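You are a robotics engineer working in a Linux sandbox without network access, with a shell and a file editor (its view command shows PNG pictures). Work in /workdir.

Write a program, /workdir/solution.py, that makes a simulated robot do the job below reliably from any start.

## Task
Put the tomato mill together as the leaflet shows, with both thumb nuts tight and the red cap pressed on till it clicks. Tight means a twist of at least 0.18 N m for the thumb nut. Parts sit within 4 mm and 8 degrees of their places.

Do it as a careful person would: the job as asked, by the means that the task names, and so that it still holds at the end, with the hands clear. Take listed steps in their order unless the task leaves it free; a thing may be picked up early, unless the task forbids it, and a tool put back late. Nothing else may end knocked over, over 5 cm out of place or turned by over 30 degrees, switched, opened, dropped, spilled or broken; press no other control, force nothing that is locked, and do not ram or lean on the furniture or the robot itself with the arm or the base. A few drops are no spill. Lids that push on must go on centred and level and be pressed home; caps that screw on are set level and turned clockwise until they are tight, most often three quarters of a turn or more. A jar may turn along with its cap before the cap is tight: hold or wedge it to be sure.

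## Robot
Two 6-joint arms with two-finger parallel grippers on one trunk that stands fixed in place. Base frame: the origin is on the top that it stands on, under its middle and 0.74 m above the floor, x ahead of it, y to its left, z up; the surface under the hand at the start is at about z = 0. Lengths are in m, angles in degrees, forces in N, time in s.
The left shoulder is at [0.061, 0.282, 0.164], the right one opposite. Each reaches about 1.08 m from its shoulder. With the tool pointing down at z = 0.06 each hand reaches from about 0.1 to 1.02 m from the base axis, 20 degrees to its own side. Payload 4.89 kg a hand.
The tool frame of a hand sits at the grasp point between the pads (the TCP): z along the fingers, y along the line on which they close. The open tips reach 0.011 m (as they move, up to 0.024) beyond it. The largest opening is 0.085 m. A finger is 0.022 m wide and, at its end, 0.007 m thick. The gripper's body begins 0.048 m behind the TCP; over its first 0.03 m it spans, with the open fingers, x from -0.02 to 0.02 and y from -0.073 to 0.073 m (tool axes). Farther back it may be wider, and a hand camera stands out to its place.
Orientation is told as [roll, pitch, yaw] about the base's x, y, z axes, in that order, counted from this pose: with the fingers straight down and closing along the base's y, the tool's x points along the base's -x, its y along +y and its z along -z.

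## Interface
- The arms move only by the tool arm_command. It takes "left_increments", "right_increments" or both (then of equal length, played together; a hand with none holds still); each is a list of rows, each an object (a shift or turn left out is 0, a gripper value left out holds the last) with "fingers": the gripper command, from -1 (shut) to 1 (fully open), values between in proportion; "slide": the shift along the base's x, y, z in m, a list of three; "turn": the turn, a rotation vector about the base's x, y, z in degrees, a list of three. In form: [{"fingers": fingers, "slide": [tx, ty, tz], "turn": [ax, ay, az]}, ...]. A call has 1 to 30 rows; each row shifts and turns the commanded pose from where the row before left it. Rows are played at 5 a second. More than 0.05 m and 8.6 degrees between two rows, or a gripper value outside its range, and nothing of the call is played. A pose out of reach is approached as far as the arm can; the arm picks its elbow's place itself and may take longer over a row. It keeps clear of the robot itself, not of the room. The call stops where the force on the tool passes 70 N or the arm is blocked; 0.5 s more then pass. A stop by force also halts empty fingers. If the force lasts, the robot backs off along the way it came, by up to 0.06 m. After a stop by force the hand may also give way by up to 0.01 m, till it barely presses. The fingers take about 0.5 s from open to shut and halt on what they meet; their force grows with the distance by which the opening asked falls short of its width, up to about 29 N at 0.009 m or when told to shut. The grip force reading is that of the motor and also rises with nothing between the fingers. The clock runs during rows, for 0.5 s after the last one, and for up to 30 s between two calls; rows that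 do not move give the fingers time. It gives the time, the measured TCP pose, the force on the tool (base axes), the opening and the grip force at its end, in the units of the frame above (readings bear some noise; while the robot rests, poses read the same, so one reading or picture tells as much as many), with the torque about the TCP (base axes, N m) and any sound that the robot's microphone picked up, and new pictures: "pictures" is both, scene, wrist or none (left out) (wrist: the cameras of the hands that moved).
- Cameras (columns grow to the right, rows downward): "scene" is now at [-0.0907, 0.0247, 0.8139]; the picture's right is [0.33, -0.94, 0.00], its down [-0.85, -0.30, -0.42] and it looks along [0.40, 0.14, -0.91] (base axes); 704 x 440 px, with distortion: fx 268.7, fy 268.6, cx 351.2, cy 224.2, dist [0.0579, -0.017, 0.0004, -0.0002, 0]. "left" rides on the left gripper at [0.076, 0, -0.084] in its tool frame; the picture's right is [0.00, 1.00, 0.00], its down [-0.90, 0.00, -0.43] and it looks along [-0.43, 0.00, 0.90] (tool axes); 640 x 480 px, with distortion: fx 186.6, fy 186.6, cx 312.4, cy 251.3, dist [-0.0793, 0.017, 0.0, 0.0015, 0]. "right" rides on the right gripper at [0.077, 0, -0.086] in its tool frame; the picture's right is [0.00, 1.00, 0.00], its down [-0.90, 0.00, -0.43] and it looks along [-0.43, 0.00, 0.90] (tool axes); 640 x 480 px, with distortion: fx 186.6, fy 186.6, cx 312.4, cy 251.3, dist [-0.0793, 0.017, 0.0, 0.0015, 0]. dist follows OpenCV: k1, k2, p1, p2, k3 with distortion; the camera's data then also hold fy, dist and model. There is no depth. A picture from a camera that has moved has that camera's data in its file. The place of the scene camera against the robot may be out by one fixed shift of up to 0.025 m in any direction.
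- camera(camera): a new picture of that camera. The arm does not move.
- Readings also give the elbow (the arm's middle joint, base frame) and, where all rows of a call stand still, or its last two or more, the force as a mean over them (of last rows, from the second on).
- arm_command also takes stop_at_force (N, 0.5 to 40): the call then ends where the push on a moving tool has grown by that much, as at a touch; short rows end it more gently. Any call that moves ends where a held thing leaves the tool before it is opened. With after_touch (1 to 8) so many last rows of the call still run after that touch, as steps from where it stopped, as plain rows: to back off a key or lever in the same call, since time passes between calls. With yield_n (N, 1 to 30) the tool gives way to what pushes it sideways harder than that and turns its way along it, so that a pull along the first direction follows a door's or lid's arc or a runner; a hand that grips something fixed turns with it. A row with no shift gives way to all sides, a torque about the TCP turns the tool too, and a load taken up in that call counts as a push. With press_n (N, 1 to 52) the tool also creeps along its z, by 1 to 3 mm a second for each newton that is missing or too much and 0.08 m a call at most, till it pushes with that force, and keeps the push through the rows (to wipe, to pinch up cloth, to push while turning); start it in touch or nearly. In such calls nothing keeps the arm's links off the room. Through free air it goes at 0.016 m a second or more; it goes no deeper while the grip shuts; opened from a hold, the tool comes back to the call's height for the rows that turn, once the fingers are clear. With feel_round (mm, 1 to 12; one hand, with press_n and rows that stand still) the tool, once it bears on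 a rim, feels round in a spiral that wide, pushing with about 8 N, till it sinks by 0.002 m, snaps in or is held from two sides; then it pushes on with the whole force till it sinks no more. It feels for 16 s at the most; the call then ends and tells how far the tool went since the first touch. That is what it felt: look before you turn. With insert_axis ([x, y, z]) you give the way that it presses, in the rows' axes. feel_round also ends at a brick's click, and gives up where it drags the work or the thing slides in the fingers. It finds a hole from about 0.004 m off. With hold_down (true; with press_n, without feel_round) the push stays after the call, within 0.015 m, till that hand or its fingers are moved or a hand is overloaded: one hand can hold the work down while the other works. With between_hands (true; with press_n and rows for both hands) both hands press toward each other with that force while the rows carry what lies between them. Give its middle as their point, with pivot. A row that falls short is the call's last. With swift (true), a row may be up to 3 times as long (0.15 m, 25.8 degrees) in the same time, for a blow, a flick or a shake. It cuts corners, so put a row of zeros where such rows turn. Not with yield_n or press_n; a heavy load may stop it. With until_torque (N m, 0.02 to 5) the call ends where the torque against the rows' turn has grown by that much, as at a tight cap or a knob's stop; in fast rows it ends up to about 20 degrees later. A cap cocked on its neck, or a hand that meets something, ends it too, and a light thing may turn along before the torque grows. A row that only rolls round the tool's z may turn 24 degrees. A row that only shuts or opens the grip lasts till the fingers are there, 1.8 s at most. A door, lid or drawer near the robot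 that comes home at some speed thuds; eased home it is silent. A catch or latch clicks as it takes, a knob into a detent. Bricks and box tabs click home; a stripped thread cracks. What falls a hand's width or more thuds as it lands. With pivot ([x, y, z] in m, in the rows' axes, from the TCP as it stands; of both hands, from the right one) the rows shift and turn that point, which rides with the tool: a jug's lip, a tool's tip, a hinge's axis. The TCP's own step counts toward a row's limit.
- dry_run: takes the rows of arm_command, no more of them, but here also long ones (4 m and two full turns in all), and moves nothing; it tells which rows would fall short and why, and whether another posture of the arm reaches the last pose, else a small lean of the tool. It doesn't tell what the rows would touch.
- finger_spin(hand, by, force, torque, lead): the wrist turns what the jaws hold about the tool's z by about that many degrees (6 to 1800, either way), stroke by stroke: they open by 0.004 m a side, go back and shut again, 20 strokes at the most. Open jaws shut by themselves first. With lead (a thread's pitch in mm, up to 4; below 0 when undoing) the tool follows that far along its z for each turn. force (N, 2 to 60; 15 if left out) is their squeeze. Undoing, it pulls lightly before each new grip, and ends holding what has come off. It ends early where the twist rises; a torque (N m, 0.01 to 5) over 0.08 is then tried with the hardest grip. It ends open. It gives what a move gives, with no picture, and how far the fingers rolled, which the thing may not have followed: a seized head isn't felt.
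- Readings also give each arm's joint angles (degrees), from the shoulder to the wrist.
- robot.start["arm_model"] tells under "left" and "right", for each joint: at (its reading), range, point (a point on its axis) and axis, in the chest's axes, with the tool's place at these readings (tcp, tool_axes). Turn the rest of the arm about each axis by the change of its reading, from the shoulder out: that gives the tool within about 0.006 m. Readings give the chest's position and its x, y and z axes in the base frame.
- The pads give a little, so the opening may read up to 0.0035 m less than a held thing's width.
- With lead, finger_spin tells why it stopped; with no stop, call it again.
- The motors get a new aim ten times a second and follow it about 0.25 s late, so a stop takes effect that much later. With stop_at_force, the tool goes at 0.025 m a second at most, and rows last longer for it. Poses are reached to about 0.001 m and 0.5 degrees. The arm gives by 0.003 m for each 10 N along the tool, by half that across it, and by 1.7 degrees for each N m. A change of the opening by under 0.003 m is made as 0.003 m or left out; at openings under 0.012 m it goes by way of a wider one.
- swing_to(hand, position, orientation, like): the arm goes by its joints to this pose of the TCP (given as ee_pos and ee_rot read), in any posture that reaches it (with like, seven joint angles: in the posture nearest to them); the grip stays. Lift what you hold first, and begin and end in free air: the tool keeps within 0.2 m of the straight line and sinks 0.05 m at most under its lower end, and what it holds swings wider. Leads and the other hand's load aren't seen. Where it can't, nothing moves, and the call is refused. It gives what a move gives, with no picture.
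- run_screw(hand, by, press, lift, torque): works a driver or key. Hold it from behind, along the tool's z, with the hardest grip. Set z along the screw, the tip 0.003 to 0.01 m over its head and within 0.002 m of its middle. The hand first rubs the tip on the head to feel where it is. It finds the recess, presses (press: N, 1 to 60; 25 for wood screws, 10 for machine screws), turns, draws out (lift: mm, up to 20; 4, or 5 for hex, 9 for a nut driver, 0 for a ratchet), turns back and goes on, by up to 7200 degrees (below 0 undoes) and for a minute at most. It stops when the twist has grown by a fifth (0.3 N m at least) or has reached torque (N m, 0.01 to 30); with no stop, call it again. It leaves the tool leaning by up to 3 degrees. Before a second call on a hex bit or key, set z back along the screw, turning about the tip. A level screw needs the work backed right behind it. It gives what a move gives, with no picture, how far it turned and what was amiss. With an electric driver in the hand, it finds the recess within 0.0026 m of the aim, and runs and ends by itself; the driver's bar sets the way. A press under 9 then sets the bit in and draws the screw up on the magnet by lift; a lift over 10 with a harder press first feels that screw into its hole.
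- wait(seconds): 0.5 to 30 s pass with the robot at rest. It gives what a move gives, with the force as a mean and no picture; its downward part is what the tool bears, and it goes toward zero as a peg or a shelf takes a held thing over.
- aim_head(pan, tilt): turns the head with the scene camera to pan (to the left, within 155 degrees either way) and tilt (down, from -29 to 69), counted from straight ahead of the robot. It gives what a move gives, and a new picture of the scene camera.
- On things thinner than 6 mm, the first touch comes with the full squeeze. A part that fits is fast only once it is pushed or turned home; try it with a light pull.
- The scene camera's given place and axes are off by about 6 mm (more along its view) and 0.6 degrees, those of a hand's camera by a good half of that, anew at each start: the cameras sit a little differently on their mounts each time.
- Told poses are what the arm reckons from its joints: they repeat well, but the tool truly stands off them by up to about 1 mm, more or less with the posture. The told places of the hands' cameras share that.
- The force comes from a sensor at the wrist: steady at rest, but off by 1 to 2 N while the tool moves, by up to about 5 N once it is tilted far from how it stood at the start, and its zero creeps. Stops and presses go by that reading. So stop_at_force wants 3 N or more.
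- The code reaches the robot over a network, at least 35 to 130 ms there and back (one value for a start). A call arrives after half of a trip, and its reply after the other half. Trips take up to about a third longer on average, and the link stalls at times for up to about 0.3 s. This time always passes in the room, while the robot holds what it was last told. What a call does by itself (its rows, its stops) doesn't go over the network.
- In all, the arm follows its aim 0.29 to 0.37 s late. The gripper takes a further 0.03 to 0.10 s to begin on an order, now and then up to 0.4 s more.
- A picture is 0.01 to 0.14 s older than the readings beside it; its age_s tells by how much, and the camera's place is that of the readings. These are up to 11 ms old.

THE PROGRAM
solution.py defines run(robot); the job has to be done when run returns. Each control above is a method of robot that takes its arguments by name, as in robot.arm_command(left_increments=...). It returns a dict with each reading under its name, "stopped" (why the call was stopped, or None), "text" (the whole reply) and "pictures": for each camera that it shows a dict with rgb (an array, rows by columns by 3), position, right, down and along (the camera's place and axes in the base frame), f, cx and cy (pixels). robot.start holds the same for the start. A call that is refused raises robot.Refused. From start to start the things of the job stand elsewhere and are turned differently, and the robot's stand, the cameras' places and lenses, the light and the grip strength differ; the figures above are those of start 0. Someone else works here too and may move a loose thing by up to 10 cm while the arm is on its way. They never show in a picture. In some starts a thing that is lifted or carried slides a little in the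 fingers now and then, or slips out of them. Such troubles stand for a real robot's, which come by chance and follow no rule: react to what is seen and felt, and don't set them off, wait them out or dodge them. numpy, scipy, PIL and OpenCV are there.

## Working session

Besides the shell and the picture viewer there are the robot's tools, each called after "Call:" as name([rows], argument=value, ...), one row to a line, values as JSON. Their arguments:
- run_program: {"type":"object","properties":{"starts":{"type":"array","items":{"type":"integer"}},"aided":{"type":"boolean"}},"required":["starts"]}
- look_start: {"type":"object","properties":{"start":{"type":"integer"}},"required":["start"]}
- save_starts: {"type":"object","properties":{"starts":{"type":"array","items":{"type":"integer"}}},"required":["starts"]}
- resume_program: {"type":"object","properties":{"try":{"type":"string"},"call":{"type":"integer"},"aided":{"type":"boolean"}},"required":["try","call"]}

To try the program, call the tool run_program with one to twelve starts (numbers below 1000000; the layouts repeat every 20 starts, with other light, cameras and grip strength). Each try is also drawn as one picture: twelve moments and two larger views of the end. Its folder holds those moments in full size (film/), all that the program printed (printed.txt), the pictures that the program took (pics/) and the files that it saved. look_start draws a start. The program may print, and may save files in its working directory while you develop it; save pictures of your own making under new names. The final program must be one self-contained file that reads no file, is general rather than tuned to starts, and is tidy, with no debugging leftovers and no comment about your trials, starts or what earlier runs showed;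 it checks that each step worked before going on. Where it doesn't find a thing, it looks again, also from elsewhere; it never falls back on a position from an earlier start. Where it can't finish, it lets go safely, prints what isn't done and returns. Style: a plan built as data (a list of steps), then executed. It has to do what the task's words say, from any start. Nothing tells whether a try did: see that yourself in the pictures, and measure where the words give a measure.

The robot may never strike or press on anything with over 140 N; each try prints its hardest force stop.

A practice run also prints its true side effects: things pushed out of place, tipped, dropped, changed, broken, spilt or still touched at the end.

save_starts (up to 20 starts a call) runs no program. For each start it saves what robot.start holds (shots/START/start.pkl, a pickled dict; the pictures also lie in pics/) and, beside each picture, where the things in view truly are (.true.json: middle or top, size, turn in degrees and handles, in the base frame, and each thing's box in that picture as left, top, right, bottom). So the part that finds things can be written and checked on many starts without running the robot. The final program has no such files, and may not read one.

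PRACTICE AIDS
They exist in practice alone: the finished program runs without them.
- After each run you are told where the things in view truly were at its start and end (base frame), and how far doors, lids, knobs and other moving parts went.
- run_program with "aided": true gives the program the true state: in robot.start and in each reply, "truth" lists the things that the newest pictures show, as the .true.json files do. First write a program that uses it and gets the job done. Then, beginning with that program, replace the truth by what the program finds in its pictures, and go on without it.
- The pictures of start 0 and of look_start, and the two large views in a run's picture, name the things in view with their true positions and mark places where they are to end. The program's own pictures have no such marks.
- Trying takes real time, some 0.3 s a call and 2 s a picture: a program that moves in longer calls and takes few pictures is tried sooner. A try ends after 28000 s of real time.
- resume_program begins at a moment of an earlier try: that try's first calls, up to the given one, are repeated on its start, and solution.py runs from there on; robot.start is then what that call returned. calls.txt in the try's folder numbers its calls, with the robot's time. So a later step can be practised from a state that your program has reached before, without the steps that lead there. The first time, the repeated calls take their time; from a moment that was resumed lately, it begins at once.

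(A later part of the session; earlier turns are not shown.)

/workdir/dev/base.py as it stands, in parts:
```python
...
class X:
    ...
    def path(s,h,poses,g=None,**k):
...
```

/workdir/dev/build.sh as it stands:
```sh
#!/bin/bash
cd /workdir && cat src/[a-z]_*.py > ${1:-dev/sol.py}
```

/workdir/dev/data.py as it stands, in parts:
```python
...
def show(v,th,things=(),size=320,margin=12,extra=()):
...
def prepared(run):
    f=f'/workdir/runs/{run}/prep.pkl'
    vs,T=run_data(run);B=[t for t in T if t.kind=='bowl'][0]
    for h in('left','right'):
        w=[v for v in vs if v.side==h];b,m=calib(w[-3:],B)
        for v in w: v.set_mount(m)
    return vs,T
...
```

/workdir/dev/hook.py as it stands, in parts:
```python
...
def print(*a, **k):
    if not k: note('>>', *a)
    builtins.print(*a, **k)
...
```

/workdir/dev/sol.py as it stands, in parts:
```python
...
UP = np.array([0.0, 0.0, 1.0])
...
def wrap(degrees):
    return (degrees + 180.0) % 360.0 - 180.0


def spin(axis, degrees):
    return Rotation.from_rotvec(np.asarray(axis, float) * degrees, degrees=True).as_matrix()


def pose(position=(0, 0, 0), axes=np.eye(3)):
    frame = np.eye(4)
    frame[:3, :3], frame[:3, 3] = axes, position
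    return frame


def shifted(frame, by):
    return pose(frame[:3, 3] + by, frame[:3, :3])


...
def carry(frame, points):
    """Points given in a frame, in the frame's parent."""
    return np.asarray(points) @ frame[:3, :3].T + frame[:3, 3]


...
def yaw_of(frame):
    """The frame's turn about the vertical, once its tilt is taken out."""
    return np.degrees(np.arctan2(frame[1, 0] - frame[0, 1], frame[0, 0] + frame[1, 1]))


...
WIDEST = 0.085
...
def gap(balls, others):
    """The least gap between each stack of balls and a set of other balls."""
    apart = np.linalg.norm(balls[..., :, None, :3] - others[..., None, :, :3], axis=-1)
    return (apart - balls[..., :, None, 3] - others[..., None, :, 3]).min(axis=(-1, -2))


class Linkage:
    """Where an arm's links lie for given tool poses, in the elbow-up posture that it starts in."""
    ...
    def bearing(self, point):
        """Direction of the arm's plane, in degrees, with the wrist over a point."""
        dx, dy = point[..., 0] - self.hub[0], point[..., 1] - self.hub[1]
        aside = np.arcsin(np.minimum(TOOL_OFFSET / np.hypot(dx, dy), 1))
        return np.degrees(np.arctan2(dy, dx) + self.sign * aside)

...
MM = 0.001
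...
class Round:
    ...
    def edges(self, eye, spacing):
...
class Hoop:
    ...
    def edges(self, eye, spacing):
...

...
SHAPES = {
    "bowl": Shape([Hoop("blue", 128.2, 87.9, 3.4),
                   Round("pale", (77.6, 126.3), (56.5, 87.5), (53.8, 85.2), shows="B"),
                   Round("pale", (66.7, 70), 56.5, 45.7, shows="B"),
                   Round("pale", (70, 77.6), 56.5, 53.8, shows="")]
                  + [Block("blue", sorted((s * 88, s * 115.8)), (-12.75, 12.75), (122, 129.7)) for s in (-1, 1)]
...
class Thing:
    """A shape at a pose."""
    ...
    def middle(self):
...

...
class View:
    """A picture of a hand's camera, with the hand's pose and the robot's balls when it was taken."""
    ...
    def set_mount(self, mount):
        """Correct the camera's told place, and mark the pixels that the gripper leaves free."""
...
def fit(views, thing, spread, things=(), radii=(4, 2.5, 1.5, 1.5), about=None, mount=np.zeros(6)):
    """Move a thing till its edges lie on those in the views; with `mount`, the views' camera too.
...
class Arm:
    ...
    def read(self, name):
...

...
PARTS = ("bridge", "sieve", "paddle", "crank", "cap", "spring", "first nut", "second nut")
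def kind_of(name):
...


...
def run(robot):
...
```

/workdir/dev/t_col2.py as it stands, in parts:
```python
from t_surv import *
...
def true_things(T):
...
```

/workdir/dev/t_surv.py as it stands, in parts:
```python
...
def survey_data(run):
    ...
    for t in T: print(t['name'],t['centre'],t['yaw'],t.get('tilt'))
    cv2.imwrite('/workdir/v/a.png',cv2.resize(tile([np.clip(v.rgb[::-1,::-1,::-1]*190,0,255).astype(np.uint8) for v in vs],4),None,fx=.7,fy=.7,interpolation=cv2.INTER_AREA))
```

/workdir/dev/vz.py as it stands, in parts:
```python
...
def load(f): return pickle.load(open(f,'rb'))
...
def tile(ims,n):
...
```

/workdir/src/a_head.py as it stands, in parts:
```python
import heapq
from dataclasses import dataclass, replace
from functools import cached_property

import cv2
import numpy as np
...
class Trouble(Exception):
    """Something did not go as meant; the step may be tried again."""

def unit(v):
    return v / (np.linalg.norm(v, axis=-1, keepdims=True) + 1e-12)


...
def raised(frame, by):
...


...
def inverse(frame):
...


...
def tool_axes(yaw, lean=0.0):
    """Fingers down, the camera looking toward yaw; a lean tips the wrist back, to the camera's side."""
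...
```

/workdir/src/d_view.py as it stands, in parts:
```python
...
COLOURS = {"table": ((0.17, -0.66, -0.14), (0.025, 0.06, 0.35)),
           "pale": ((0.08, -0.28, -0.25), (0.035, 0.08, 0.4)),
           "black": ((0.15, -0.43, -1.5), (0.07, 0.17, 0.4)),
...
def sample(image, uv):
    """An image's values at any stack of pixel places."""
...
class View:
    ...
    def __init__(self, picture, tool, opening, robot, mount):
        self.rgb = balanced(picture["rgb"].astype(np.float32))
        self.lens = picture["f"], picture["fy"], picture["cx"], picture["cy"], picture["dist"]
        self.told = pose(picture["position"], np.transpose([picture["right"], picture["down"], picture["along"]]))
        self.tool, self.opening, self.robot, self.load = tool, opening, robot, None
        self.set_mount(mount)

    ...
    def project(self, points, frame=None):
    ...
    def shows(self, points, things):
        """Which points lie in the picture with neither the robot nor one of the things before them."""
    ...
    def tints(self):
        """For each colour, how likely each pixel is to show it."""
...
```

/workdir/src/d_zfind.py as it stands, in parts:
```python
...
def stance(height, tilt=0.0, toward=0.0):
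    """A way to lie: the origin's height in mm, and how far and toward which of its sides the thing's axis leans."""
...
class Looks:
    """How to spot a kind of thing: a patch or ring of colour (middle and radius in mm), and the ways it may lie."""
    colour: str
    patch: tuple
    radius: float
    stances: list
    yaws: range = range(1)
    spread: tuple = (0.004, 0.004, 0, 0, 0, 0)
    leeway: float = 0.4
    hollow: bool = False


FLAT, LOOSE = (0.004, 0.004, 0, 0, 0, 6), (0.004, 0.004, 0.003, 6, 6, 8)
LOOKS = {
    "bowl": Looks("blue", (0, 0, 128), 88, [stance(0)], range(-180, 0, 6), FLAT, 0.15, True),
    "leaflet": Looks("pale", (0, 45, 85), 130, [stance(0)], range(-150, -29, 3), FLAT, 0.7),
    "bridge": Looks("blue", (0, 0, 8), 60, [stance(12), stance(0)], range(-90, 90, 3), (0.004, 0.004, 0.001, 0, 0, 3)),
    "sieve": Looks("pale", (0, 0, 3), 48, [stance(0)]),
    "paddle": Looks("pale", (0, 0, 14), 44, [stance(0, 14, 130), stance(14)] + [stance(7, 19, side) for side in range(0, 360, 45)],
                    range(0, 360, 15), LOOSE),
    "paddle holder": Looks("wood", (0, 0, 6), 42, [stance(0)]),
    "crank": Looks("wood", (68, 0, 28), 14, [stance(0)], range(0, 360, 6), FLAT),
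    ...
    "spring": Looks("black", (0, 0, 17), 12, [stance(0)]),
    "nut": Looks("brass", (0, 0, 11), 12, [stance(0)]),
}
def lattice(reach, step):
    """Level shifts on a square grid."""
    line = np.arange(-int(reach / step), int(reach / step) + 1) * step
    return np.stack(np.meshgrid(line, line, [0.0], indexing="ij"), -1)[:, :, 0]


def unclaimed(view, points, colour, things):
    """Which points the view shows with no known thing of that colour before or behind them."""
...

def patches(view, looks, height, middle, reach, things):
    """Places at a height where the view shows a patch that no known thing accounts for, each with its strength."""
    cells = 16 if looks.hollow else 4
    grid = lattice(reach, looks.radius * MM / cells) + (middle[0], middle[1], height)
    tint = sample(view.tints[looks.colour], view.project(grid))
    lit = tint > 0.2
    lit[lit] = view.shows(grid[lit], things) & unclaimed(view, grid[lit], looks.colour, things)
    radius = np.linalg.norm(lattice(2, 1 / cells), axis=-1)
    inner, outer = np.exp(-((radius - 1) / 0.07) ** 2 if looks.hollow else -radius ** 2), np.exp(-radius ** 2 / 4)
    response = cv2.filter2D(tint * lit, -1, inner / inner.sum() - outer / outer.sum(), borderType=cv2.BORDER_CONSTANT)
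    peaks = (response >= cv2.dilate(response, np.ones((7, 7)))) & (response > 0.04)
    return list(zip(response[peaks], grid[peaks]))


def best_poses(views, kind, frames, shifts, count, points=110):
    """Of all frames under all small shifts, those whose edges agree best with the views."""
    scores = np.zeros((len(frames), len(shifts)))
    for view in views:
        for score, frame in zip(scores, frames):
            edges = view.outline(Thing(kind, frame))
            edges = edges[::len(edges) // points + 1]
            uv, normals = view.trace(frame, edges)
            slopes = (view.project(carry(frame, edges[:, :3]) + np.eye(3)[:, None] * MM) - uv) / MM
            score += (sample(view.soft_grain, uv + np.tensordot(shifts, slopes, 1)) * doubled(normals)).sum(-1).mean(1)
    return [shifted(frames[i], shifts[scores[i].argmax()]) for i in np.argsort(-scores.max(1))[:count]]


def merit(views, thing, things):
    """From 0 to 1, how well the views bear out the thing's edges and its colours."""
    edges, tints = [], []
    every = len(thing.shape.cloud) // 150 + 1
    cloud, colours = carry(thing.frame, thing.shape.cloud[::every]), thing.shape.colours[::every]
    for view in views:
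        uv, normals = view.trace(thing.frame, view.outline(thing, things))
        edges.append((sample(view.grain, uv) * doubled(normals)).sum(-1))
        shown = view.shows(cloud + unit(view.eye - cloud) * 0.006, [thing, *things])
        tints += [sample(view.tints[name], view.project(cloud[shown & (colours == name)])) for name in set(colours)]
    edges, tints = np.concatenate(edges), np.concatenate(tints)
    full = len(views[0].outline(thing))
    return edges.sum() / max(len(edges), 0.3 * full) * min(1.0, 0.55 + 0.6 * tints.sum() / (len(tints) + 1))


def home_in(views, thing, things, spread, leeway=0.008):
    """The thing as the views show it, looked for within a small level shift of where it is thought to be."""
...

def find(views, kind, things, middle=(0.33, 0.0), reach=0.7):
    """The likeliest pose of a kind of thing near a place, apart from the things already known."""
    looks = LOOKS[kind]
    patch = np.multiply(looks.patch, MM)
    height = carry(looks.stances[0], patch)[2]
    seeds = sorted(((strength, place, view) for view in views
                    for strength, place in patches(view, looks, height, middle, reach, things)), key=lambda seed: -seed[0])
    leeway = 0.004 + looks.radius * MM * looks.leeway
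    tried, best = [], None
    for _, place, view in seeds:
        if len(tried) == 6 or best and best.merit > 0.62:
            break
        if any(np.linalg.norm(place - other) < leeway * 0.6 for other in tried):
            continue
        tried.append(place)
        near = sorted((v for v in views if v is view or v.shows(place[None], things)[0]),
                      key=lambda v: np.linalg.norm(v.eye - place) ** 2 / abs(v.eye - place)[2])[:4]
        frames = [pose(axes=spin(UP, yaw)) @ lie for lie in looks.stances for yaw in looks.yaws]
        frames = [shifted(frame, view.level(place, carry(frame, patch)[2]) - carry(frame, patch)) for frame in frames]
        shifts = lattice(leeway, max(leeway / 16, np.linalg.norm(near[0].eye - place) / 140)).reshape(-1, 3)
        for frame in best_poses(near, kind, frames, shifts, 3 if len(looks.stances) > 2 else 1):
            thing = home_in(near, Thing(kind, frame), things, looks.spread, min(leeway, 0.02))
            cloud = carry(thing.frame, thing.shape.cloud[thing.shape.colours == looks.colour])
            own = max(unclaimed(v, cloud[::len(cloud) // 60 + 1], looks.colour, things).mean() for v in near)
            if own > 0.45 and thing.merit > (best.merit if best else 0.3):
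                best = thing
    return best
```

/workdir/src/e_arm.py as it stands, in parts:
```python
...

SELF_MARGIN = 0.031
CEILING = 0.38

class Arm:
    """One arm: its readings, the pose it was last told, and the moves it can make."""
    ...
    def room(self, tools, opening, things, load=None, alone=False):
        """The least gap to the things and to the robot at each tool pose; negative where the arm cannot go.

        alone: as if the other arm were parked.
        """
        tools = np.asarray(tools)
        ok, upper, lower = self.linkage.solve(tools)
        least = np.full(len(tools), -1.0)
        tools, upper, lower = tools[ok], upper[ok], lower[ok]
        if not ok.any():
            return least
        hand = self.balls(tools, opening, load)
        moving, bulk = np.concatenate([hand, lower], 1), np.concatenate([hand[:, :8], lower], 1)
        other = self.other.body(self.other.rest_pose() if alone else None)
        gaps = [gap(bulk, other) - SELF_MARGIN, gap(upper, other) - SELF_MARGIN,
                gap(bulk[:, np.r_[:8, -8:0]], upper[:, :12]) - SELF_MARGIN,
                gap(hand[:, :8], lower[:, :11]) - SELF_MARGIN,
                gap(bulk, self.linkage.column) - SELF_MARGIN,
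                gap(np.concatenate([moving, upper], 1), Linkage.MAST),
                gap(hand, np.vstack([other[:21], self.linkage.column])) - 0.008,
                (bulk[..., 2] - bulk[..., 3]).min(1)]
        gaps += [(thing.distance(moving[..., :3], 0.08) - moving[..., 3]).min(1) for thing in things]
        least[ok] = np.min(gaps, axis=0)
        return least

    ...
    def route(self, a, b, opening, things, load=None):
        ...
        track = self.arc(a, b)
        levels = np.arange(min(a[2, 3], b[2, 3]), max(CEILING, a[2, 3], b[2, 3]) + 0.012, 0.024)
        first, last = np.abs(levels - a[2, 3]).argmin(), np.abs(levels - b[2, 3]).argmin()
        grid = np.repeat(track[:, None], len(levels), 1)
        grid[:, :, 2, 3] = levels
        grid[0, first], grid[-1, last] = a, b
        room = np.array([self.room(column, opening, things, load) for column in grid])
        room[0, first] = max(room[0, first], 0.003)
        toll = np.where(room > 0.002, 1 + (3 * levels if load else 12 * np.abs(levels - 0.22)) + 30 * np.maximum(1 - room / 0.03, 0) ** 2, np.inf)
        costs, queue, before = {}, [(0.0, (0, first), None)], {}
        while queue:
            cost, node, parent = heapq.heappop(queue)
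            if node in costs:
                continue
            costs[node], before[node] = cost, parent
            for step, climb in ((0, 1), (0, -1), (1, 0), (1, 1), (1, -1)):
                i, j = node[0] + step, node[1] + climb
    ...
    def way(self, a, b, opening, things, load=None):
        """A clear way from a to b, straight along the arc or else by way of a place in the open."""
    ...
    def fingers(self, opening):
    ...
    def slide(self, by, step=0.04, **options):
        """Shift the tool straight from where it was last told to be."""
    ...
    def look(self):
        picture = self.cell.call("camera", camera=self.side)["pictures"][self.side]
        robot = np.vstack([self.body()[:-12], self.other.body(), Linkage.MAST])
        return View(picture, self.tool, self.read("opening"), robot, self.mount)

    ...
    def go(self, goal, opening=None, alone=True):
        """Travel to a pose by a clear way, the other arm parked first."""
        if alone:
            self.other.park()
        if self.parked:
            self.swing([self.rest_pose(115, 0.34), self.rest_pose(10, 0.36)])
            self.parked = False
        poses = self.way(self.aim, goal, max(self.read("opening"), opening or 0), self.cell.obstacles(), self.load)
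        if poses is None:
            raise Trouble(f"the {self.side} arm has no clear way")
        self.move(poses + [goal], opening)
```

```bash
cd /workdir; cp -r src v/src_bak2; python3 - <<'E'
s=open('src/d_zfind.py').read()
a=s.index("def patches(");b=s.index("def best_poses(")
s=s[:a]+'''def patches(views, looks, height, middle, reach, things):
    """Places at a height where the views agree on a patch that no known thing accounts for, the strongest first."""
    cells = 16 if looks.hollow else 4
    grid = lattice(reach, looks.radius * MM / cells) + (middle[0], middle[1], height)
    radius = np.linalg.norm(lattice(2, 1 / cells), axis=-1)
    inner, outer = np.exp(-((radius - 1) / 0.07) ** 2 if looks.hollow else -radius ** 2), np.exp(-radius ** 2 / 4)
    inner, outer = inner / inner.sum(), outer / outer.sum()
    votes, voters = 0, 1
    for view in views:
        uv = view.project(grid)
        tint, table = sample(view.tints[looks.colour], uv), sample(view.tints["table"] * view.free, uv)
        lit = tint > 0.2
        lit[lit] = view.shows(grid[lit], things) & unclaimed(view, grid[lit], looks.colour, things)
        patch = cv2.filter2D(tint * lit, -1, inner - outer, borderType=cv2.BORDER_CONSTANT)
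        votes = votes + np.maximum(patch, 0) * (0.3 + cv2.filter2D(table, -1, outer))
        voters = voters + sample(view.free, uv)
    votes = votes / np.sqrt(voters)
    peaks = (votes >= cv2.dilate(votes, np.ones((7, 7)))) & (votes > 0.01)
    return grid[peaks][np.argsort(-votes[peaks])]


'''+s[b:]
a=s.index("def find(")
s=s[:a]+'''def find(views, kind, things, middle=(0.35, 0.0), reach=0.7):
    """The likeliest pose of a kind of thing near a place, apart from the things already known."""
    looks = LOOKS[kind]
    patch = np.multiply(looks.patch, MM)
    leeway = 0.004 + looks.radius * MM * looks.leeway
    best = None
    for place in patches(views, looks, carry(looks.stances[0], patch)[2], middle, reach, things)[:6]:
        near = sorted((view for view in views if looks.hollow or view.shows(place[None], things)[0]),
                      key=lambda view: np.linalg.norm(view.eye - place) ** 2 / abs(view.eye - place)[2])[:4]
        if not near or best and best.merit > 0.62:
            continue
        frames = [pose(axes=spin(UP, yaw)) @ lie for lie in looks.stances for yaw in looks.yaws]
        frames = [shifted(frame, (place - carry(frame, patch)) * (1, 1, 0)) for frame in frames]
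        shifts = lattice(leeway, max(leeway / 16, np.linalg.norm(near[0].eye - place) / 140)).reshape(-1, 3)
        for frame in best_poses(near, kind, frames, shifts, 3 if len(looks.stances) > 2 else 1):
            thing = home_in(near, Thing(kind, frame), things, looks.spread, min(leeway, 0.02))
            cloud = carry(thing.frame, thing.shape.cloud[thing.shape.colours == looks.colour])
            own = max(unclaimed(view, cloud[::len(cloud) // 60 + 1], looks.colour, things).mean() for view in near)
            if own > 0.45 and thing.merit > (best.merit if best else 0.3):
                best = thing
    return best
'''
open('src/d_zfind.py','w').write(s)
s=open('src/d_view.py').read()
s=s.replace('"pale": ((0.08, -0.28, -0.25), (0.035, 0.08, 0.4))','"pale": ((0.08, -0.32, -0.35), (0.035, 0.11, 0.45))')
open('src/d_view.py','w').write(s)
E
dev/build.sh; cat > dev/t_find2.py <<'E'
from t_col2 import *
from multiprocessing import Pool
def one(run):
    if run in RUNS: vs,TT=prepared(run)
    else: c,vs,T=survey_data(run);TT=true_things(T)
    known=[];out=[];t00=time.time()
    for k in ['bowl','leaflet']+[kind_of(n) for n in PARTS]+['paddle holder']:
        g=find(vs[:3] if k=='bowl' else vs,k,known);tt=[t for t in TT if t.kind==k]
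        if not g: out.append(k[:3]+' NONE');continue
        if not tt: out.append(k[:3]+' ?');continue
        t=min(tt,key=lambda t:np.linalg.norm(t.middle-g.middle))
        if k=='bowl': known.append(t)
        else: known.append(g)
        e=np.linalg.norm(carry(g.frame,(0,0,.045))-t.t['centre'] if k=='paddle' else (g.frame-t.frame)[:3,3])*1e3
        dy=wrap(yaw_of(g.frame)-yaw_of(t.frame))*(len(LOOKS[k].yaws)>1)
        if k=='bridge': dy=wrap(2*dy)/2
        out.append('%s %s%.0f%s(%.0f)'%(k[:3],'!!' if e>(25 if k in('bowl','leaflet') else 5) or abs(dy)>10 else '',e,'/%.0f'%dy if abs(dy)>3 else '',g.merit*100))
    if os.environ.get('F'):
        out.append('| false')
        for k in [kind_of(n) for n in PARTS[:-1]]:
            g=find(vs,k,known);out.append('%s %.0f'%(k[:3],g.merit*100) if g else '')
    return run[-2:]+' %2.0fs '%(time.time()-t00)+' '.join(out)
if __name__=='__main__':
    rs=[os.path.basename(p) for a in sys.argv[1:] for p in sorted(glob.glob('/workdir/runs/%s*'%a))]
    with Pool(2) as p:
        for l in p.imap(one,rs): print(l,flush=True)
E
cd dev; F=1 timeout 570 python3 t_find2.py 023 010
```

```text
40 26s bow 1(83) lea 2(86) bri 1(78) sie 2(80) pad 2(59) cra 0(60) cap 2(57) spr 3(73) nut 3(54) nut 2(47) pad NONE | false   pad 39    
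41 28s bow 1/-6(74) lea 2(82) bri 2(77) sie 2(77) pad 1(57) cra 1(52) cap 1(78) spr 1(79) nut 0(62) nut 2(54) pad 2(65) | false       
42 28s bow 0(87) lea 0(90) bri 1(79) sie 0(69) pad 2(46) cra 1(51) cap 1(68) spr 0(82) nut 1(59) nut 1(55) pad 1(57) | false       
43 28s bow 1(85) lea 2(88) bri 1(79) sie 1(76) pad 2(48) cra 1(61) cap 1(71) spr 2(75) nut 1(64) nut 2(65) pad 1(52) | false       
44 27s bow 1(87) lea 2(90) bri 2(78) sie 1(72) pad 2(42) cra 2(49) cap 0(65) spr 1(82) nut 2(67) nut 1(49) pad 0(60) | false  sie 31     
45 29s bow 1(85) lea 2(85) bri 0(77) sie 1(78) pad 2(47) cra 0(54) cap 1(64) spr 1(80) nut 1(68) nut 0(50) pad 2(62) | false       
46 33s bow 0(85) lea 2(89) bri !!13(53) sie 0(76) pad 1(57) cra 2(55) cap 1(72) spr 2(73) nut 1(67) nut 1(62) pad 1(54) | false       
47 28s bow 0(83) lea 2(75) bri 1(76) sie 1(75) pad 1(53) cra 1(53) cap 1(68) spr 1(71) nut 1(51) nut NONE pad 0(57) | false    cra 33   
48 32s bow 2(85) lea 3(89) bri 2(80) sie 0(75) pad 3(42) cra 0(55) cap 1(74) spr 1(75) nut 0(62) nut 1(66) pad 1(56) | false       
49 32s bow 1(83) lea 5(73) bri !!11(57) sie 1(78) pad !!5/6(45) cra 2(62) cap 2(66) spr 2(88) nut 1(52) nut 0(36) pad 2(66) | false       
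50 27s bow 1(83) lea 1(86) bri !!34(50) sie 1(78) pad 1(66) cra 1(57) cap 1(68) spr 1(80) nut 1(55) nut 3(48) pad !!10(50) | false   pad 32    
51 34s bow 1(83) lea 1(81) bri !!13(56) sie 1(75) pad 3(36) cra 1(54) cap 1(62) spr 2(73) nut 1(70) nut 1(56) pad 1(56) | false      spr 31 
20 21s bow 0(85) lea 2(91) bri 1(81) sie 1(82) pad 2(63) cra 1(62) cap 1(60) spr 1(78) nut 1(55) nut 2(52) pad 2(54) | false  sie 31 pad 41    
27 31s bow 1(85) lea 1(89) bri 1(77) sie 0(78) pad 2(48) cra 1(55) cap 1(70) spr 1(68) nut 2(59) nut 3(53) pad 1(57) | false    cra 36   
29 30s bow 1(86) lea 1(89) bri !!28(51) sie 1(80) pad 0(46) cra 1(66) cap 1(70) spr 0(86) nut 1(58) nut 2(56) pad 1(62) | false   pad 43    
31 29s bow 3/3(76) lea NONE bri !!11(56) sie 2(77) pad 5(39) cra 2(52) cap 2(64) spr 3(70) nut 2(61) nut 2(57) pad 3(45) | false     cap 31  
34 37s bow 0(80) lea !!25(34) bri 2(78) sie 1(78) pad 2(58) cra 3(55) cap 2(73) spr 1(73) nut 1(54) nut 1(37) pad 0(65) | false    cra 37   
35 30s bow 1(84) lea 1(89) bri 1(73) sie 1(75) pad 2(57) cra 1(62) cap 0(73) spr 1(80) nut 1(69) nut 0(58) pad !!6(40) | false   pad 35    
36 29s bow 0(83) lea 2(82) bri 1(78) sie 1(76) pad 1(60) cra 1(65) cap 1(66) spr 1(82) nut 2(63) nut 0(40) pad 0(60) | false       
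39 25s bow 0(86) lea 2(92) bri 1(75) sie 1(83) pad 2(60) cra 2(56) cap 1(70) spr 1(83) nut 1(60) nut 1(57) pad !!6(38) | false   pad 47   spr 36 
```

```bash
cd /workdir; python3 - <<'E'
s=open('src/d_zfind.py').read()
s=s.replace('''    line = np.arange(-int(reach / step), int(reach / step) + 1) * step
    return np.stack(np.meshgrid(line, line, [0.0], indexing="ij"), -1)[:, :, 0]''','''    lines = [np.arange(-int(far / step), int(far / step) + 1) * step for far in np.broadcast_to(reach, 2)]
    return np.stack(np.meshgrid(*lines, [0.0], indexing="ij"), -1)[:, :, 0]''')
s=s.replace('''            slopes = (view.project(carry(frame, edges[:, :3]) + np.eye(3)[:, None] * MM) - uv) / MM
''','''            slopes = (view.project(carry(frame, edges[:, :3]) + spin(UP, -yaw_of(frame))[:, None] * MM) - uv) / MM
''')
s=s.replace('''    return [shifted(frames[i], shifts[scores[i].argmax()]) for i in np.argsort(-scores.max(1))[:count]]''','''    return [shifted(frames[i], spin(UP, yaw_of(frames[i])) @ shifts[scores[i].argmax()])
            for i in np.argsort(-scores.max(1))[:count]]''')
s=s.replace("    leeway: float = 0.4\n","    leeway: tuple = (9, 9)\n")
s=s.replace('FLAT, 0.15, True)','FLAT, (17, 17), True)').replace('FLAT, 0.7)','FLAT, (95, 95))').replace('(0.004, 0.004, 0.001, 0, 0, 3)),','(0.004, 0.004, 0.001, 0, 0, 3), (90, 20)),')
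s=s.replace('48, [stance(0)])','48, [stance(0)], leeway=(23, 23))').replace('range(0, 360, 15), LOOSE)','range(0, 360, 15), LOOSE, (22, 22))').replace('42, [stance(0)])','42, [stance(0)], leeway=(21, 21))')
s=s.replace("    leeway = 0.004 + looks.radius * MM * looks.leeway\n","    leeway = np.multiply(looks.leeway, MM)\n")
s=s.replace("max(leeway / 16, np.linalg.norm(near[0].eye - place) / 140)","max(leeway[1] / 16, np.linalg.norm(near[0].eye - place) / 140)").replace("min(leeway, 0.02))","min(leeway[1], 0.02))")
open('src/d_zfind.py','w').write(s)
E
dev/build.sh; grep survey runs/023_start47/printed.txt | cut -c1-500; cd dev; cat > t_x.py <<'E'
from t_col2 import *
c,vs,T=survey_data('023_start47');TT=true_things(T)
nuts=[t for t in TT if t.kind=='nut'];print([t.frame[:3,3] for t in nuts])
print(patches(vs,LOOKS['nut'],0.011,(0.35,0),0.7,[t for t in TT if t.kind!='nut'])[:8])
ims=[]
for t in nuts:
    o=[x for x in TT if x is not t]
    for v in vs:
        if v.shows(t.middle[None],o)[0]: ims.append(show(v,t,o,128));print('%.2f/%.2f'%(merit([v],t,o),sample(v.tints['brass'],v.project(t.middle[None]))[0]),end=' ')
    print()
cv2.imwrite('/workdir/v/a.png',tile(ims,8))
for run in('010_start31','010_start34'):
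    vs,TT=prepared(run);L=[t for t in TT if t.kind=='leaflet'][0];print(L.frame[:3,3],yaw_of(L.frame),carry(L.frame,np.array(LOOKS['leaflet'].patch)*MM),patches(vs,LOOKS['leaflet'],0.085,(0.35,0),0.7,[t for t in TT if t.kind=='bowl'])[:8])
E
python3 t_x.py
```

```text
[34] survey cpu 23 bowl [340.  -0.   0.] m0.00; leaflet [596. -67.  -0.] m0.78; bridge [ 384. -186.   12.] m0.76; bridge holder [ 384. -186.    0.] m0.00; sieve [271. 200.   0.] m0.75; paddle [532. 239.   1.] m0.50; crank [ 352. -351.    0.] m0.53; cap [424. 336.   0.] m0.68; spring [478.  31.   0.] m0.67; first nut [ 518. -351.    0.] m0.51; second nut [ 440. -365.    0.] m0.35; paddle holder [457. 205.   0.] m0.62
[array([ 0.44, -0.37,  0.  ]), array([ 0.52, -0.35,  0.  ])]
[[ 0.52 -0.34  0.01]
 [ 0.44 -0.35  0.01]
 [ 0.61  0.17  0.01]
 [ 0.51  0.3   0.01]
 [ 0.73  0.66  0.01]
 [ 0.3   0.13  0.01]
 [ 0.44  0.25  0.01]
 [ 0.53  0.66  0.01]]
0.40/0.00 0.30/0.00 0.45/0.00 0.28/0.00 0.14/0.02 0.26/0.00 0.28/0.00 0.29/0.07 
0.36/0.00 0.25/0.02 0.54/0.94 0.43/0.94 0.19/0.00 0.11/0.05 0.47/0.97 0.33/0.08 0.21/0.81 
[0.59 0.09 0.  ] -81.0 [0.64 0.1  0.09] [[ 0.61  0.    0.09]
 [ 0.28 -0.55  0.09]
 [ 0.64 -0.55  0.09]
 [ 0.77  0.58  0.09]
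 [-0.07  0.33  0.09]
 [ 0.12 -0.23  0.09]
 [-0.01 -0.26  0.09]
 [ 0.19  0.23  0.09]]
[0.51 0.02 0.  ] -88.0 [0.56 0.02 0.09] [[ 0.58  0.16  0.09]
 [ 0.38 -0.39  0.09]
 [ 0.71 -0.58  0.09]
 [ 0.25  0.65  0.09]
 [-0.07 -0.13  0.09]
 [ 0.41  0.65  0.09]
 [-0.11  0.13  0.09]
 [ 0.71  0.65  0.09]]
```

View /workdir/v/a.png

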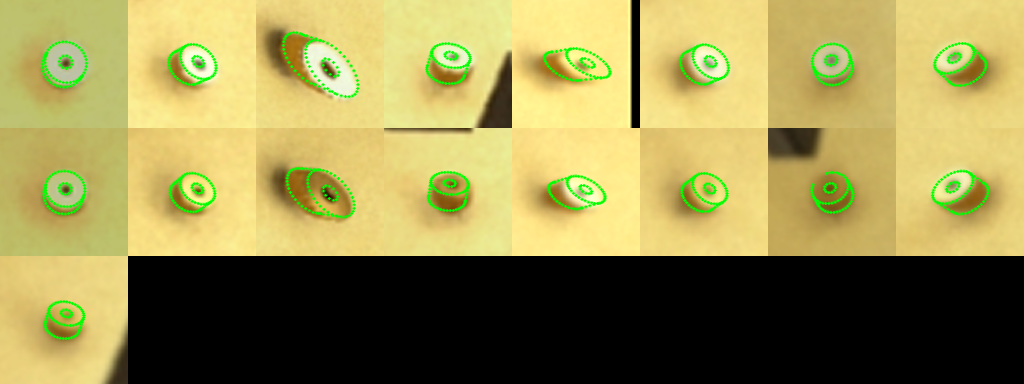

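```bash
cd /workdir; python3 - <<'E'
s=open('src/d_zfind.py').read()
s=s.replace('FLAT, (95, 95))','FLAT, (170, 70))').replace('"nut": Looks("brass", (0, 0, 11), 12, [stance(0)])','"nut": Looks("brass", (0, 0, 11), 12, [stance(0)], leeway=(16, 16))')
s=s.replace("        tints += [sample(view.tints[name], view.project(cloud[shown & (colours == name)])) for name in set(colours)]",
"""        for name in set(colours):
            uv = view.project(cloud[shown & (colours == name)])
            tints.append(np.maximum(sample(view.tints[name], uv), sample(view.glare, uv) * (name in ("brass", "pale"))))""")
open('src/d_zfind.py','w').write(s)
s=open('src/d_view.py').read()
s=s.replace("""        self.lens = picture""","""        self.glare = (picture["rgb"].min(2) > 215).astype(np.float32)
        self.lens = picture""")
open('src/d_view.py','w').write(s)
E
dev/build.sh; cd dev; cat > t_x.py <<'E'
from t_col2 import *
c,vs,T=survey_data('023_start47');TT=true_things(T)
nuts=[t for t in TT if t.kind=='nut']
for t in nuts:
    o=[x for x in TT if x is not t]
    for v in vs:
        if v.shows(t.middle[None],o)[0]: print('%.2f'%(merit([v],t,o)),sample(v.raw,v.project(carry(t.frame,[(0.008,0,0.016),(0.03,0,0)]))).tolist(),end=' ')
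    print()
E
python3 t_x.py;F=1 timeout 570 python3 t_find2.py 023 010
```

```text
0.71 [[254, 252, 245], [255, 255, 165]] 0.42 [[255, 242, 212], [255, 221, 146]] 0.66 [[255, 244, 224], [254, 222, 143]] 0.35 [[255, 253, 220], [255, 233, 160]] 0.14 [[239, 225, 153], [237, 220, 153]] 0.39 [[245, 242, 216], [239, 220, 154]] 0.31 [[226, 225, 208], [221, 204, 142]] 0.29 [[237, 238, 212], [227, 207, 144]] 
0.41 [[255, 255, 205], [252, 237, 145]] 0.25 [[255, 226, 136], [249, 214, 132]] 0.54 [[169, 123, 52], [242, 200, 127]] 0.43 [[200, 159, 88], [171, 127, 57]] 0.20 [[237, 226, 178], [237, 231, 190]] 0.11 [[234, 215, 140], [232, 215, 143]] 0.47 [[174, 141, 72], [217, 196, 129]] 0.33 [[226, 223, 175], [212, 209, 161]] 0.21 [[229, 204, 130], [230, 207, 132]] 
40 31s bow 1(83) lea 2(86) bri 1(78) sie 2(80) pad 2(59) cra 0(60) cap 2(57) spr 3(73) nut 3(54) nut 2(47) pad NONE | false   pad 31    
41 33s bow 1/-6(74) lea 2(82) bri 2(77) sie 2(77) pad 1(58) cra 1(52) cap 1(78) spr 1(79) nut 0(62) nut 2(54) pad 2(65) | false       
42 32s bow 0(87) lea 0(90) bri 1(79) sie 0(69) pad 2(46) cra 1(51) cap 1(68) spr 0(82) nut 1(59) nut 1(55) pad 1(57) | false       
43 33s bow 1(85) lea 2(88) bri 1(79) sie 1(76) pad 2(48) cra 1(61) cap 1(71) spr 2(75) nut 1(64) nut 2(65) pad 1(52) | false   pad 30    
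44 29s bow 1(87) lea 2(90) bri 2(78) sie 1(72) pad 2(42) cra 2(49) cap 0(65) spr 1(82) nut 2(67) nut 1(49) pad 0(60) | false  sie 31     
45 30s bow 1(85) lea 2(85) bri 1(76) sie 1(78) pad 2(47) cra 0(54) cap 1(64) spr 1(80) nut 1(68) nut 0(50) pad 2(62) | false       nut 39
46 34s bow 0(85) lea 2(89) bri 1(75) sie 0(76) pad 1(57) cra 2(55) cap 1(72) spr 2(73) nut 1(67) nut 1(62) pad 1(54) | false       
47 31s bow 0(83) lea 2(75) bri 1(76) sie 1(75) pad 1(53) cra 1(55) cap 1(68) spr 1(71) nut 1(53) nut 2(50) pad 0(57) | false       
48 35s bow 2(85) lea 3(89) bri 2(80) sie 0(75) pad 3(42) cra 0(55) cap 1(74) spr 1(75) nut 0(62) nut 1(66) pad 1(56) | false       
49 34s bow 1(83) lea 5(73) bri 1(79) sie 1(78) pad 4(45) cra 2(62) cap 2(66) spr 2(88) nut 1(52) nut 0(46) pad 2(66) | false       
50 30s bow 1(83) lea 1(86) bri 2(75) sie 1(78) pad 1(67) cra 1(57) cap 1(68) spr 1(80) nut 1(55) nut 2(54) pad !!10(50) | false   pad 32    
51 38s bow 1(83) lea 1(81) bri 1(75) sie 1(75) pad 3(36) cra 1(54) cap 1(62) spr 2(73) nut 1(70) nut 1(63) pad 1(56) | false      spr 31 
20 25s bow 0(85) lea 2(91) bri 1(81) sie 1(82) pad 2(63) cra 1(62) cap 1(60) spr 1(78) nut 1(55) nut 2(52) pad 2(54) | false  sie 31 pad 38    
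27 34s bow 1(85) lea 1(89) bri 2(78) sie 0(78) pad 2(48) cra 1(55) cap 1(70) spr 1(68) nut 2(59) nut 3(53) pad 1(57) | false    cra 33   
29 30s bow 1(86) lea 1(89) bri 1(78) sie 1(80) pad 0(46) cra 1(66) cap 1(70) spr 0(86) nut 1(58) nut 2(56) pad 1(62) | false   pad 43    
31 31s bow 3/3(76) lea NONE bri 2(75) sie 2(77) pad 5(39) cra 2(52) cap 2(64) spr 3(70) nut 2(61) nut 2(57) pad 3(45) | false     cap 31 spr 34 
34 35s bow 0(80) lea 2(74) bri 2(76) sie 1(78) pad 2(58) cra 2(54) cap 2(73) spr 1(73) nut 1(65) nut 1(54) pad 0(65) | false    cra 37   nut 36
35 31s bow 1(84) lea 1(89) bri 1(73) sie 1(75) pad 2(57) cra 1(62) cap 0(73) spr 1(80) nut 2(68) nut 0(58) pad !!6(40) | false   pad 34    
36 28s bow 0(83) lea 2(82) bri 1(78) sie 1(76) pad 1(60) cra 1(65) cap 1(66) spr 1(82) nut 2(63) nut 0(52) pad 0(60) | false       
39 25s bow 0(86) lea 2(92) bri 1(75) sie 1(83) pad 2(60) cra 2(56) cap 1(70) spr 1(83) nut 1(60) nut 1(57) pad !!6(38) | false   pad 47   spr 36 
```

```bash
cd /workdir; python3 - <<'E'
s=open('src/e_arm.py').read()
s=s.replace('''SELF_MARGIN = 0.031
''','''SELF_MARGIN, MAST_MARGIN = 0.031, 0.025
''')
s=s.replace('''                gap(bulk, self.linkage.column) - SELF_MARGIN,
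                gap(np.concatenate([moving, upper], 1), Linkage.MAST),
                gap(hand, np.vstack([other[:21], self.linkage.column])) - 0.008,''','''                gap(moving, np.vstack([other[:2], self.linkage.column])) - SELF_MARGIN,
                gap(moving, Linkage.MAST), gap(upper, Linkage.MAST) - MAST_MARGIN,
                gap(hand, other[:21]) - 0.008,''')
s=s.replace('''        poses = self.way(self.aim, goal, max(self.read("opening"), opening or 0), self.cell.obstacles(), self.load)
''','''        if opening is not None and opening < self.read("opening") - 0.005:
            self.fingers(opening)
        poses = self.way(self.aim, goal, opening or self.read("opening"), self.cell.obstacles(), self.load)
''')
s=s.replace('''1 + (3 * levels if load else 12 * np.abs(levels - 0.22)) + 30 * np.maximum(1 - room / 0.03, 0) ** 2, np.inf)''','''1 + height_toll + 30 * np.maximum(1 - room / 0.03, 0) ** 2, np.inf)''')
s=s.replace('''        toll = np.where(room''','''        height_toll = 3 * levels if load else 12 * np.abs(levels - 0.22)
        toll = np.where(room''')
open('src/e_arm.py','w').write(s)
E
cat > src/f_cell.py <<'E'


# ---------------------------------------------------------------- knowing where things are

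# Places high above the table from which a hand looks, as (x, y, yaw) for the left arm; each sweep takes the next set.
SWEEPS = (((0.42, 0.3, 0), (0.38, 0.02, 0), (0.3, -0.28, -60)),
          ((0.4, 0.55, 40), (0.48, 0.25, -90), (0.28, 0.05, -140), (0.45, -0.2, -20)),
          ((0.35, 0.45, -60), (0.5, 0.4, 60), (0.32, 0.1, 30), (0.35, -0.15, -120)))
SURE = 0.55


def kind_of(name):
    return "nut" if name.endswith("nut") else name


class Cell:
    """The robot, and where it believes the things to be."""

    def __init__(self, robot):
        self.robot, self.reply = robot, robot.start
        self.things, self.fitted, self.failed_grasps = {}, [], []
        self.last_place, self.mill_in_doubt, self.heard = None, False, ""
        self.arms = {side: Arm(self, side) for side in ("left", "right")}
        self.sweeps = {arm: cycle(SWEEPS) for arm in self.arms.values()}

    def call(self, name, **arguments):
        try:
            reply = getattr(self.robot, name)(**arguments)
        except self.robot.Refused as refusal:
            raise Trouble(f"{name} was refused: {refusal}")
        if "left_ee_pos" in reply:
            self.reply = reply
        self.heard += str(reply.get("heard", ""))
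        return reply

    def by_readiness(self):
        """The arms, the one that is out first."""
        return sorted(self.arms.values(), key=lambda arm: arm.parked)

    def lose(self, name):
        """Give up knowing where a thing is, but for a hint where to look."""
        if name in self.things:
            self.last_place = self.things.pop(name).middle

    def obstacles(self, *but):
        return [thing for name, thing in self.things.items() if name not in but]

    def pictures(self, arm, tools):
        """A view from each of the tool poses that the arm has a clear way to."""
        views = []
        for tool in tools:
            with suppress(NoWay):
                arm.go(tool, None if arm.load else WIDEST)
                views.append(arm.look())
        return views

    def sweep(self, arm):
        sign = arm.linkage.sign
        return self.pictures(arm, [pose((x, sign * y, 0.31), tool_axes(sign * yaw)) for x, y, yaw in next(self.sweeps[arm])])

    def look_round(self, place):
        """Views of a place from several sides, by the first arm that gets there."""
        for arm in self.by_readiness():
            sides = [tool_axes(arm.linkage.bearing(place) + turn) for turn in (-100, 0, 100)]
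            tools = np.array([pose(place * (1, 1, 0) + UP * 0.25 + axes[:, 0] * 0.03, axes) for axes in sides])
            views = self.pictures(arm, tools[arm.room(tools, WIDEST, self.obstacles(), alone=True) > 0.005])
            if views:
                return views
        return []

    def spot(self, views, name):
        """Look for a thing in the views and note its pose."""
        found = find(views, kind_of(name), self.obstacles(name))
        if found:
            self.things[name] = found
        return found

    def calibrate(self, arm):
        """Find how a hand's camera truly sits, from three sides of the empty bowl."""
        bowl, tools = self.things["bowl"], []
        for yaw, height in ((-130, 0.2), (-40, 0.26), (50, 0.2)):
            axes = tool_axes(arm.linkage.sign * yaw)
            tools.append(pose(bowl.frame[:3, 3] + UP * height - axes[:, 0] * 0.03, axes))
        views = self.pictures(arm, tools)
        for radii in ((12, 8, 5, 3), (3, 2, 1.5, 1.5)):
            bowl, change = fit(views, bowl, (0.02, 0.02, 0, 0, 0, 5), radii=radii, mount=(0.005,) * 3 + (0.6,) * 3)
            arm.mount = arm.mount @ change
            for view in views:
                view.set_mount(arm.mount)
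        if len(views) < 2 or merit(views, bowl, []) < 0.7:
            arm.mount = np.eye(4)
            self.lose("bowl")
            raise Trouble("the pictures of the bowl do not agree")
        self.things["bowl"] = bowl
        return views

    def survey(self, names):
        """Look over the table with each hand, and note the bowl, the leaflet, the holders and the named parts."""
        for arm in self.arms.values():
            if not arm.parked:
                arm.slide(UP * max(0.34 - arm.aim[2, 3], 0))
        views = []
        for arm in (self.arms["right"], self.arms["left"]):
            high = self.sweep(arm)
            for name in ("bowl", "leaflet"):
                if name not in self.things and not self.spot(high, name):
                    raise Trouble(f"the {name} is not to be seen")
            views += self.calibrate(arm) + high
            for view in high:
                view.set_mount(arm.mount)
        for name in ("leaflet", *sorted(names, key=lambda name: -SHAPES[kind_of(name)].extent), "paddle holder"):
            found = self.spot(views, name)
            if name == "bridge" and found and found.frame[2, 3] > 0.006:
                self.things["bridge holder"] = Thing("bridge holder", raised(found.frame, -found.frame[2, 3]))

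    def recheck(self, views, name):
        """The thing's pose from close views: where it was, or else somewhere near."""
        thing = self.things[name]
        found = home_in(views, thing, self.obstacles(name), LOOKS[thing.kind].spread)
        if found.merit < SURE:
            other = find(views, thing.kind, self.obstacles(name), thing.middle, 0.15)
            found = other if other and other.merit > found.merit + 0.03 else found
        if found.merit < 0.36:
            self.lose(name)
            raise Trouble(f"the {name} is not where it was")
        self.things[name] = found
        return found

    def search(self, name):
        """Look for a lost part where it was last, then all over the table."""
        views = [] if self.last_place is None else self.look_round(self.last_place)
        found = self.spot(views, name)
        for arm in self.by_readiness():
            if found and found.merit > SURE - 0.05:
                return
            views += self.sweep(arm)
            found = self.spot(views, name)
        if not found:
            raise Trouble(f"the {name} is not to be found")

    def locate_mill(self, views):
        """Fit the bowl anew; the parts in it go along."""
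        before = self.things["bowl"]
        bowl = home_in(views, before, self.obstacles("bowl"), (0.004, 0.004, 0.001, 0, 0, 3))
        if bowl.merit < SURE:
            bowl = find(views, "bowl", self.obstacles("bowl", *self.fitted), before.middle, 0.25)
        self.mill_in_doubt = not bowl or bowl.merit < SURE
        if self.mill_in_doubt:
            raise Trouble("the bowl is not where it was")
        if abs(wrap(yaw_of(bowl.frame) - yaw_of(before.frame))) > 90:
            bowl.frame = bowl.frame @ pose(axes=spin(UP, 180))
        for name in self.fitted:
            self.things[name].frame = bowl.frame @ inverse(before.frame) @ self.things[name].frame
        self.things["bowl"] = bowl
E
python3 - <<'E'
s=open('/workdir/src/a_head.py').read()
s=s.replace("import heapq\n","import heapq\nfrom contextlib import suppress\n").replace("from functools import cached_property\n","from functools import cached_property\nfrom itertools import cycle\n")
s=s.replace('''def unit(v):''','''class NoWay(Trouble):
    """An arm has no clear way to where it should go, and has stayed where it was."""


def unit(v):''')
open('/workdir/src/a_head.py','w').write(s)
s=open('/workdir/src/e_arm.py').read()
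s=s.replace('raise Trouble(f"the {self.side} arm has no clear way")','raise NoWay(f"the {self.side} arm has no clear way")')
s=s.replace('''        return View(picture, self.tool, self.read("opening"), robot, self.mount)''','''        view = View(picture, self.tool, self.read("opening"), robot, self.mount)
        view.load = self.load and Thing(self.load.kind, self.tool @ self.load.frame)
        return view''')
open('/workdir/src/e_arm.py','w').write(s)
s=open('/workdir/src/d_zfind.py').read()
s=s.replace("    best = None\n    for place in patches(views, looks, carry(looks.stances[0], patch)[2], middle, reach, things)[:6]:","    best = None\n    for place in patches(views, looks, carry(looks.stances[0], patch)[2], middle, reach, things)[:6] if views else ():")
open('/workdir/src/d_zfind.py','w').write(s)
E
```

```text
(no output)
```

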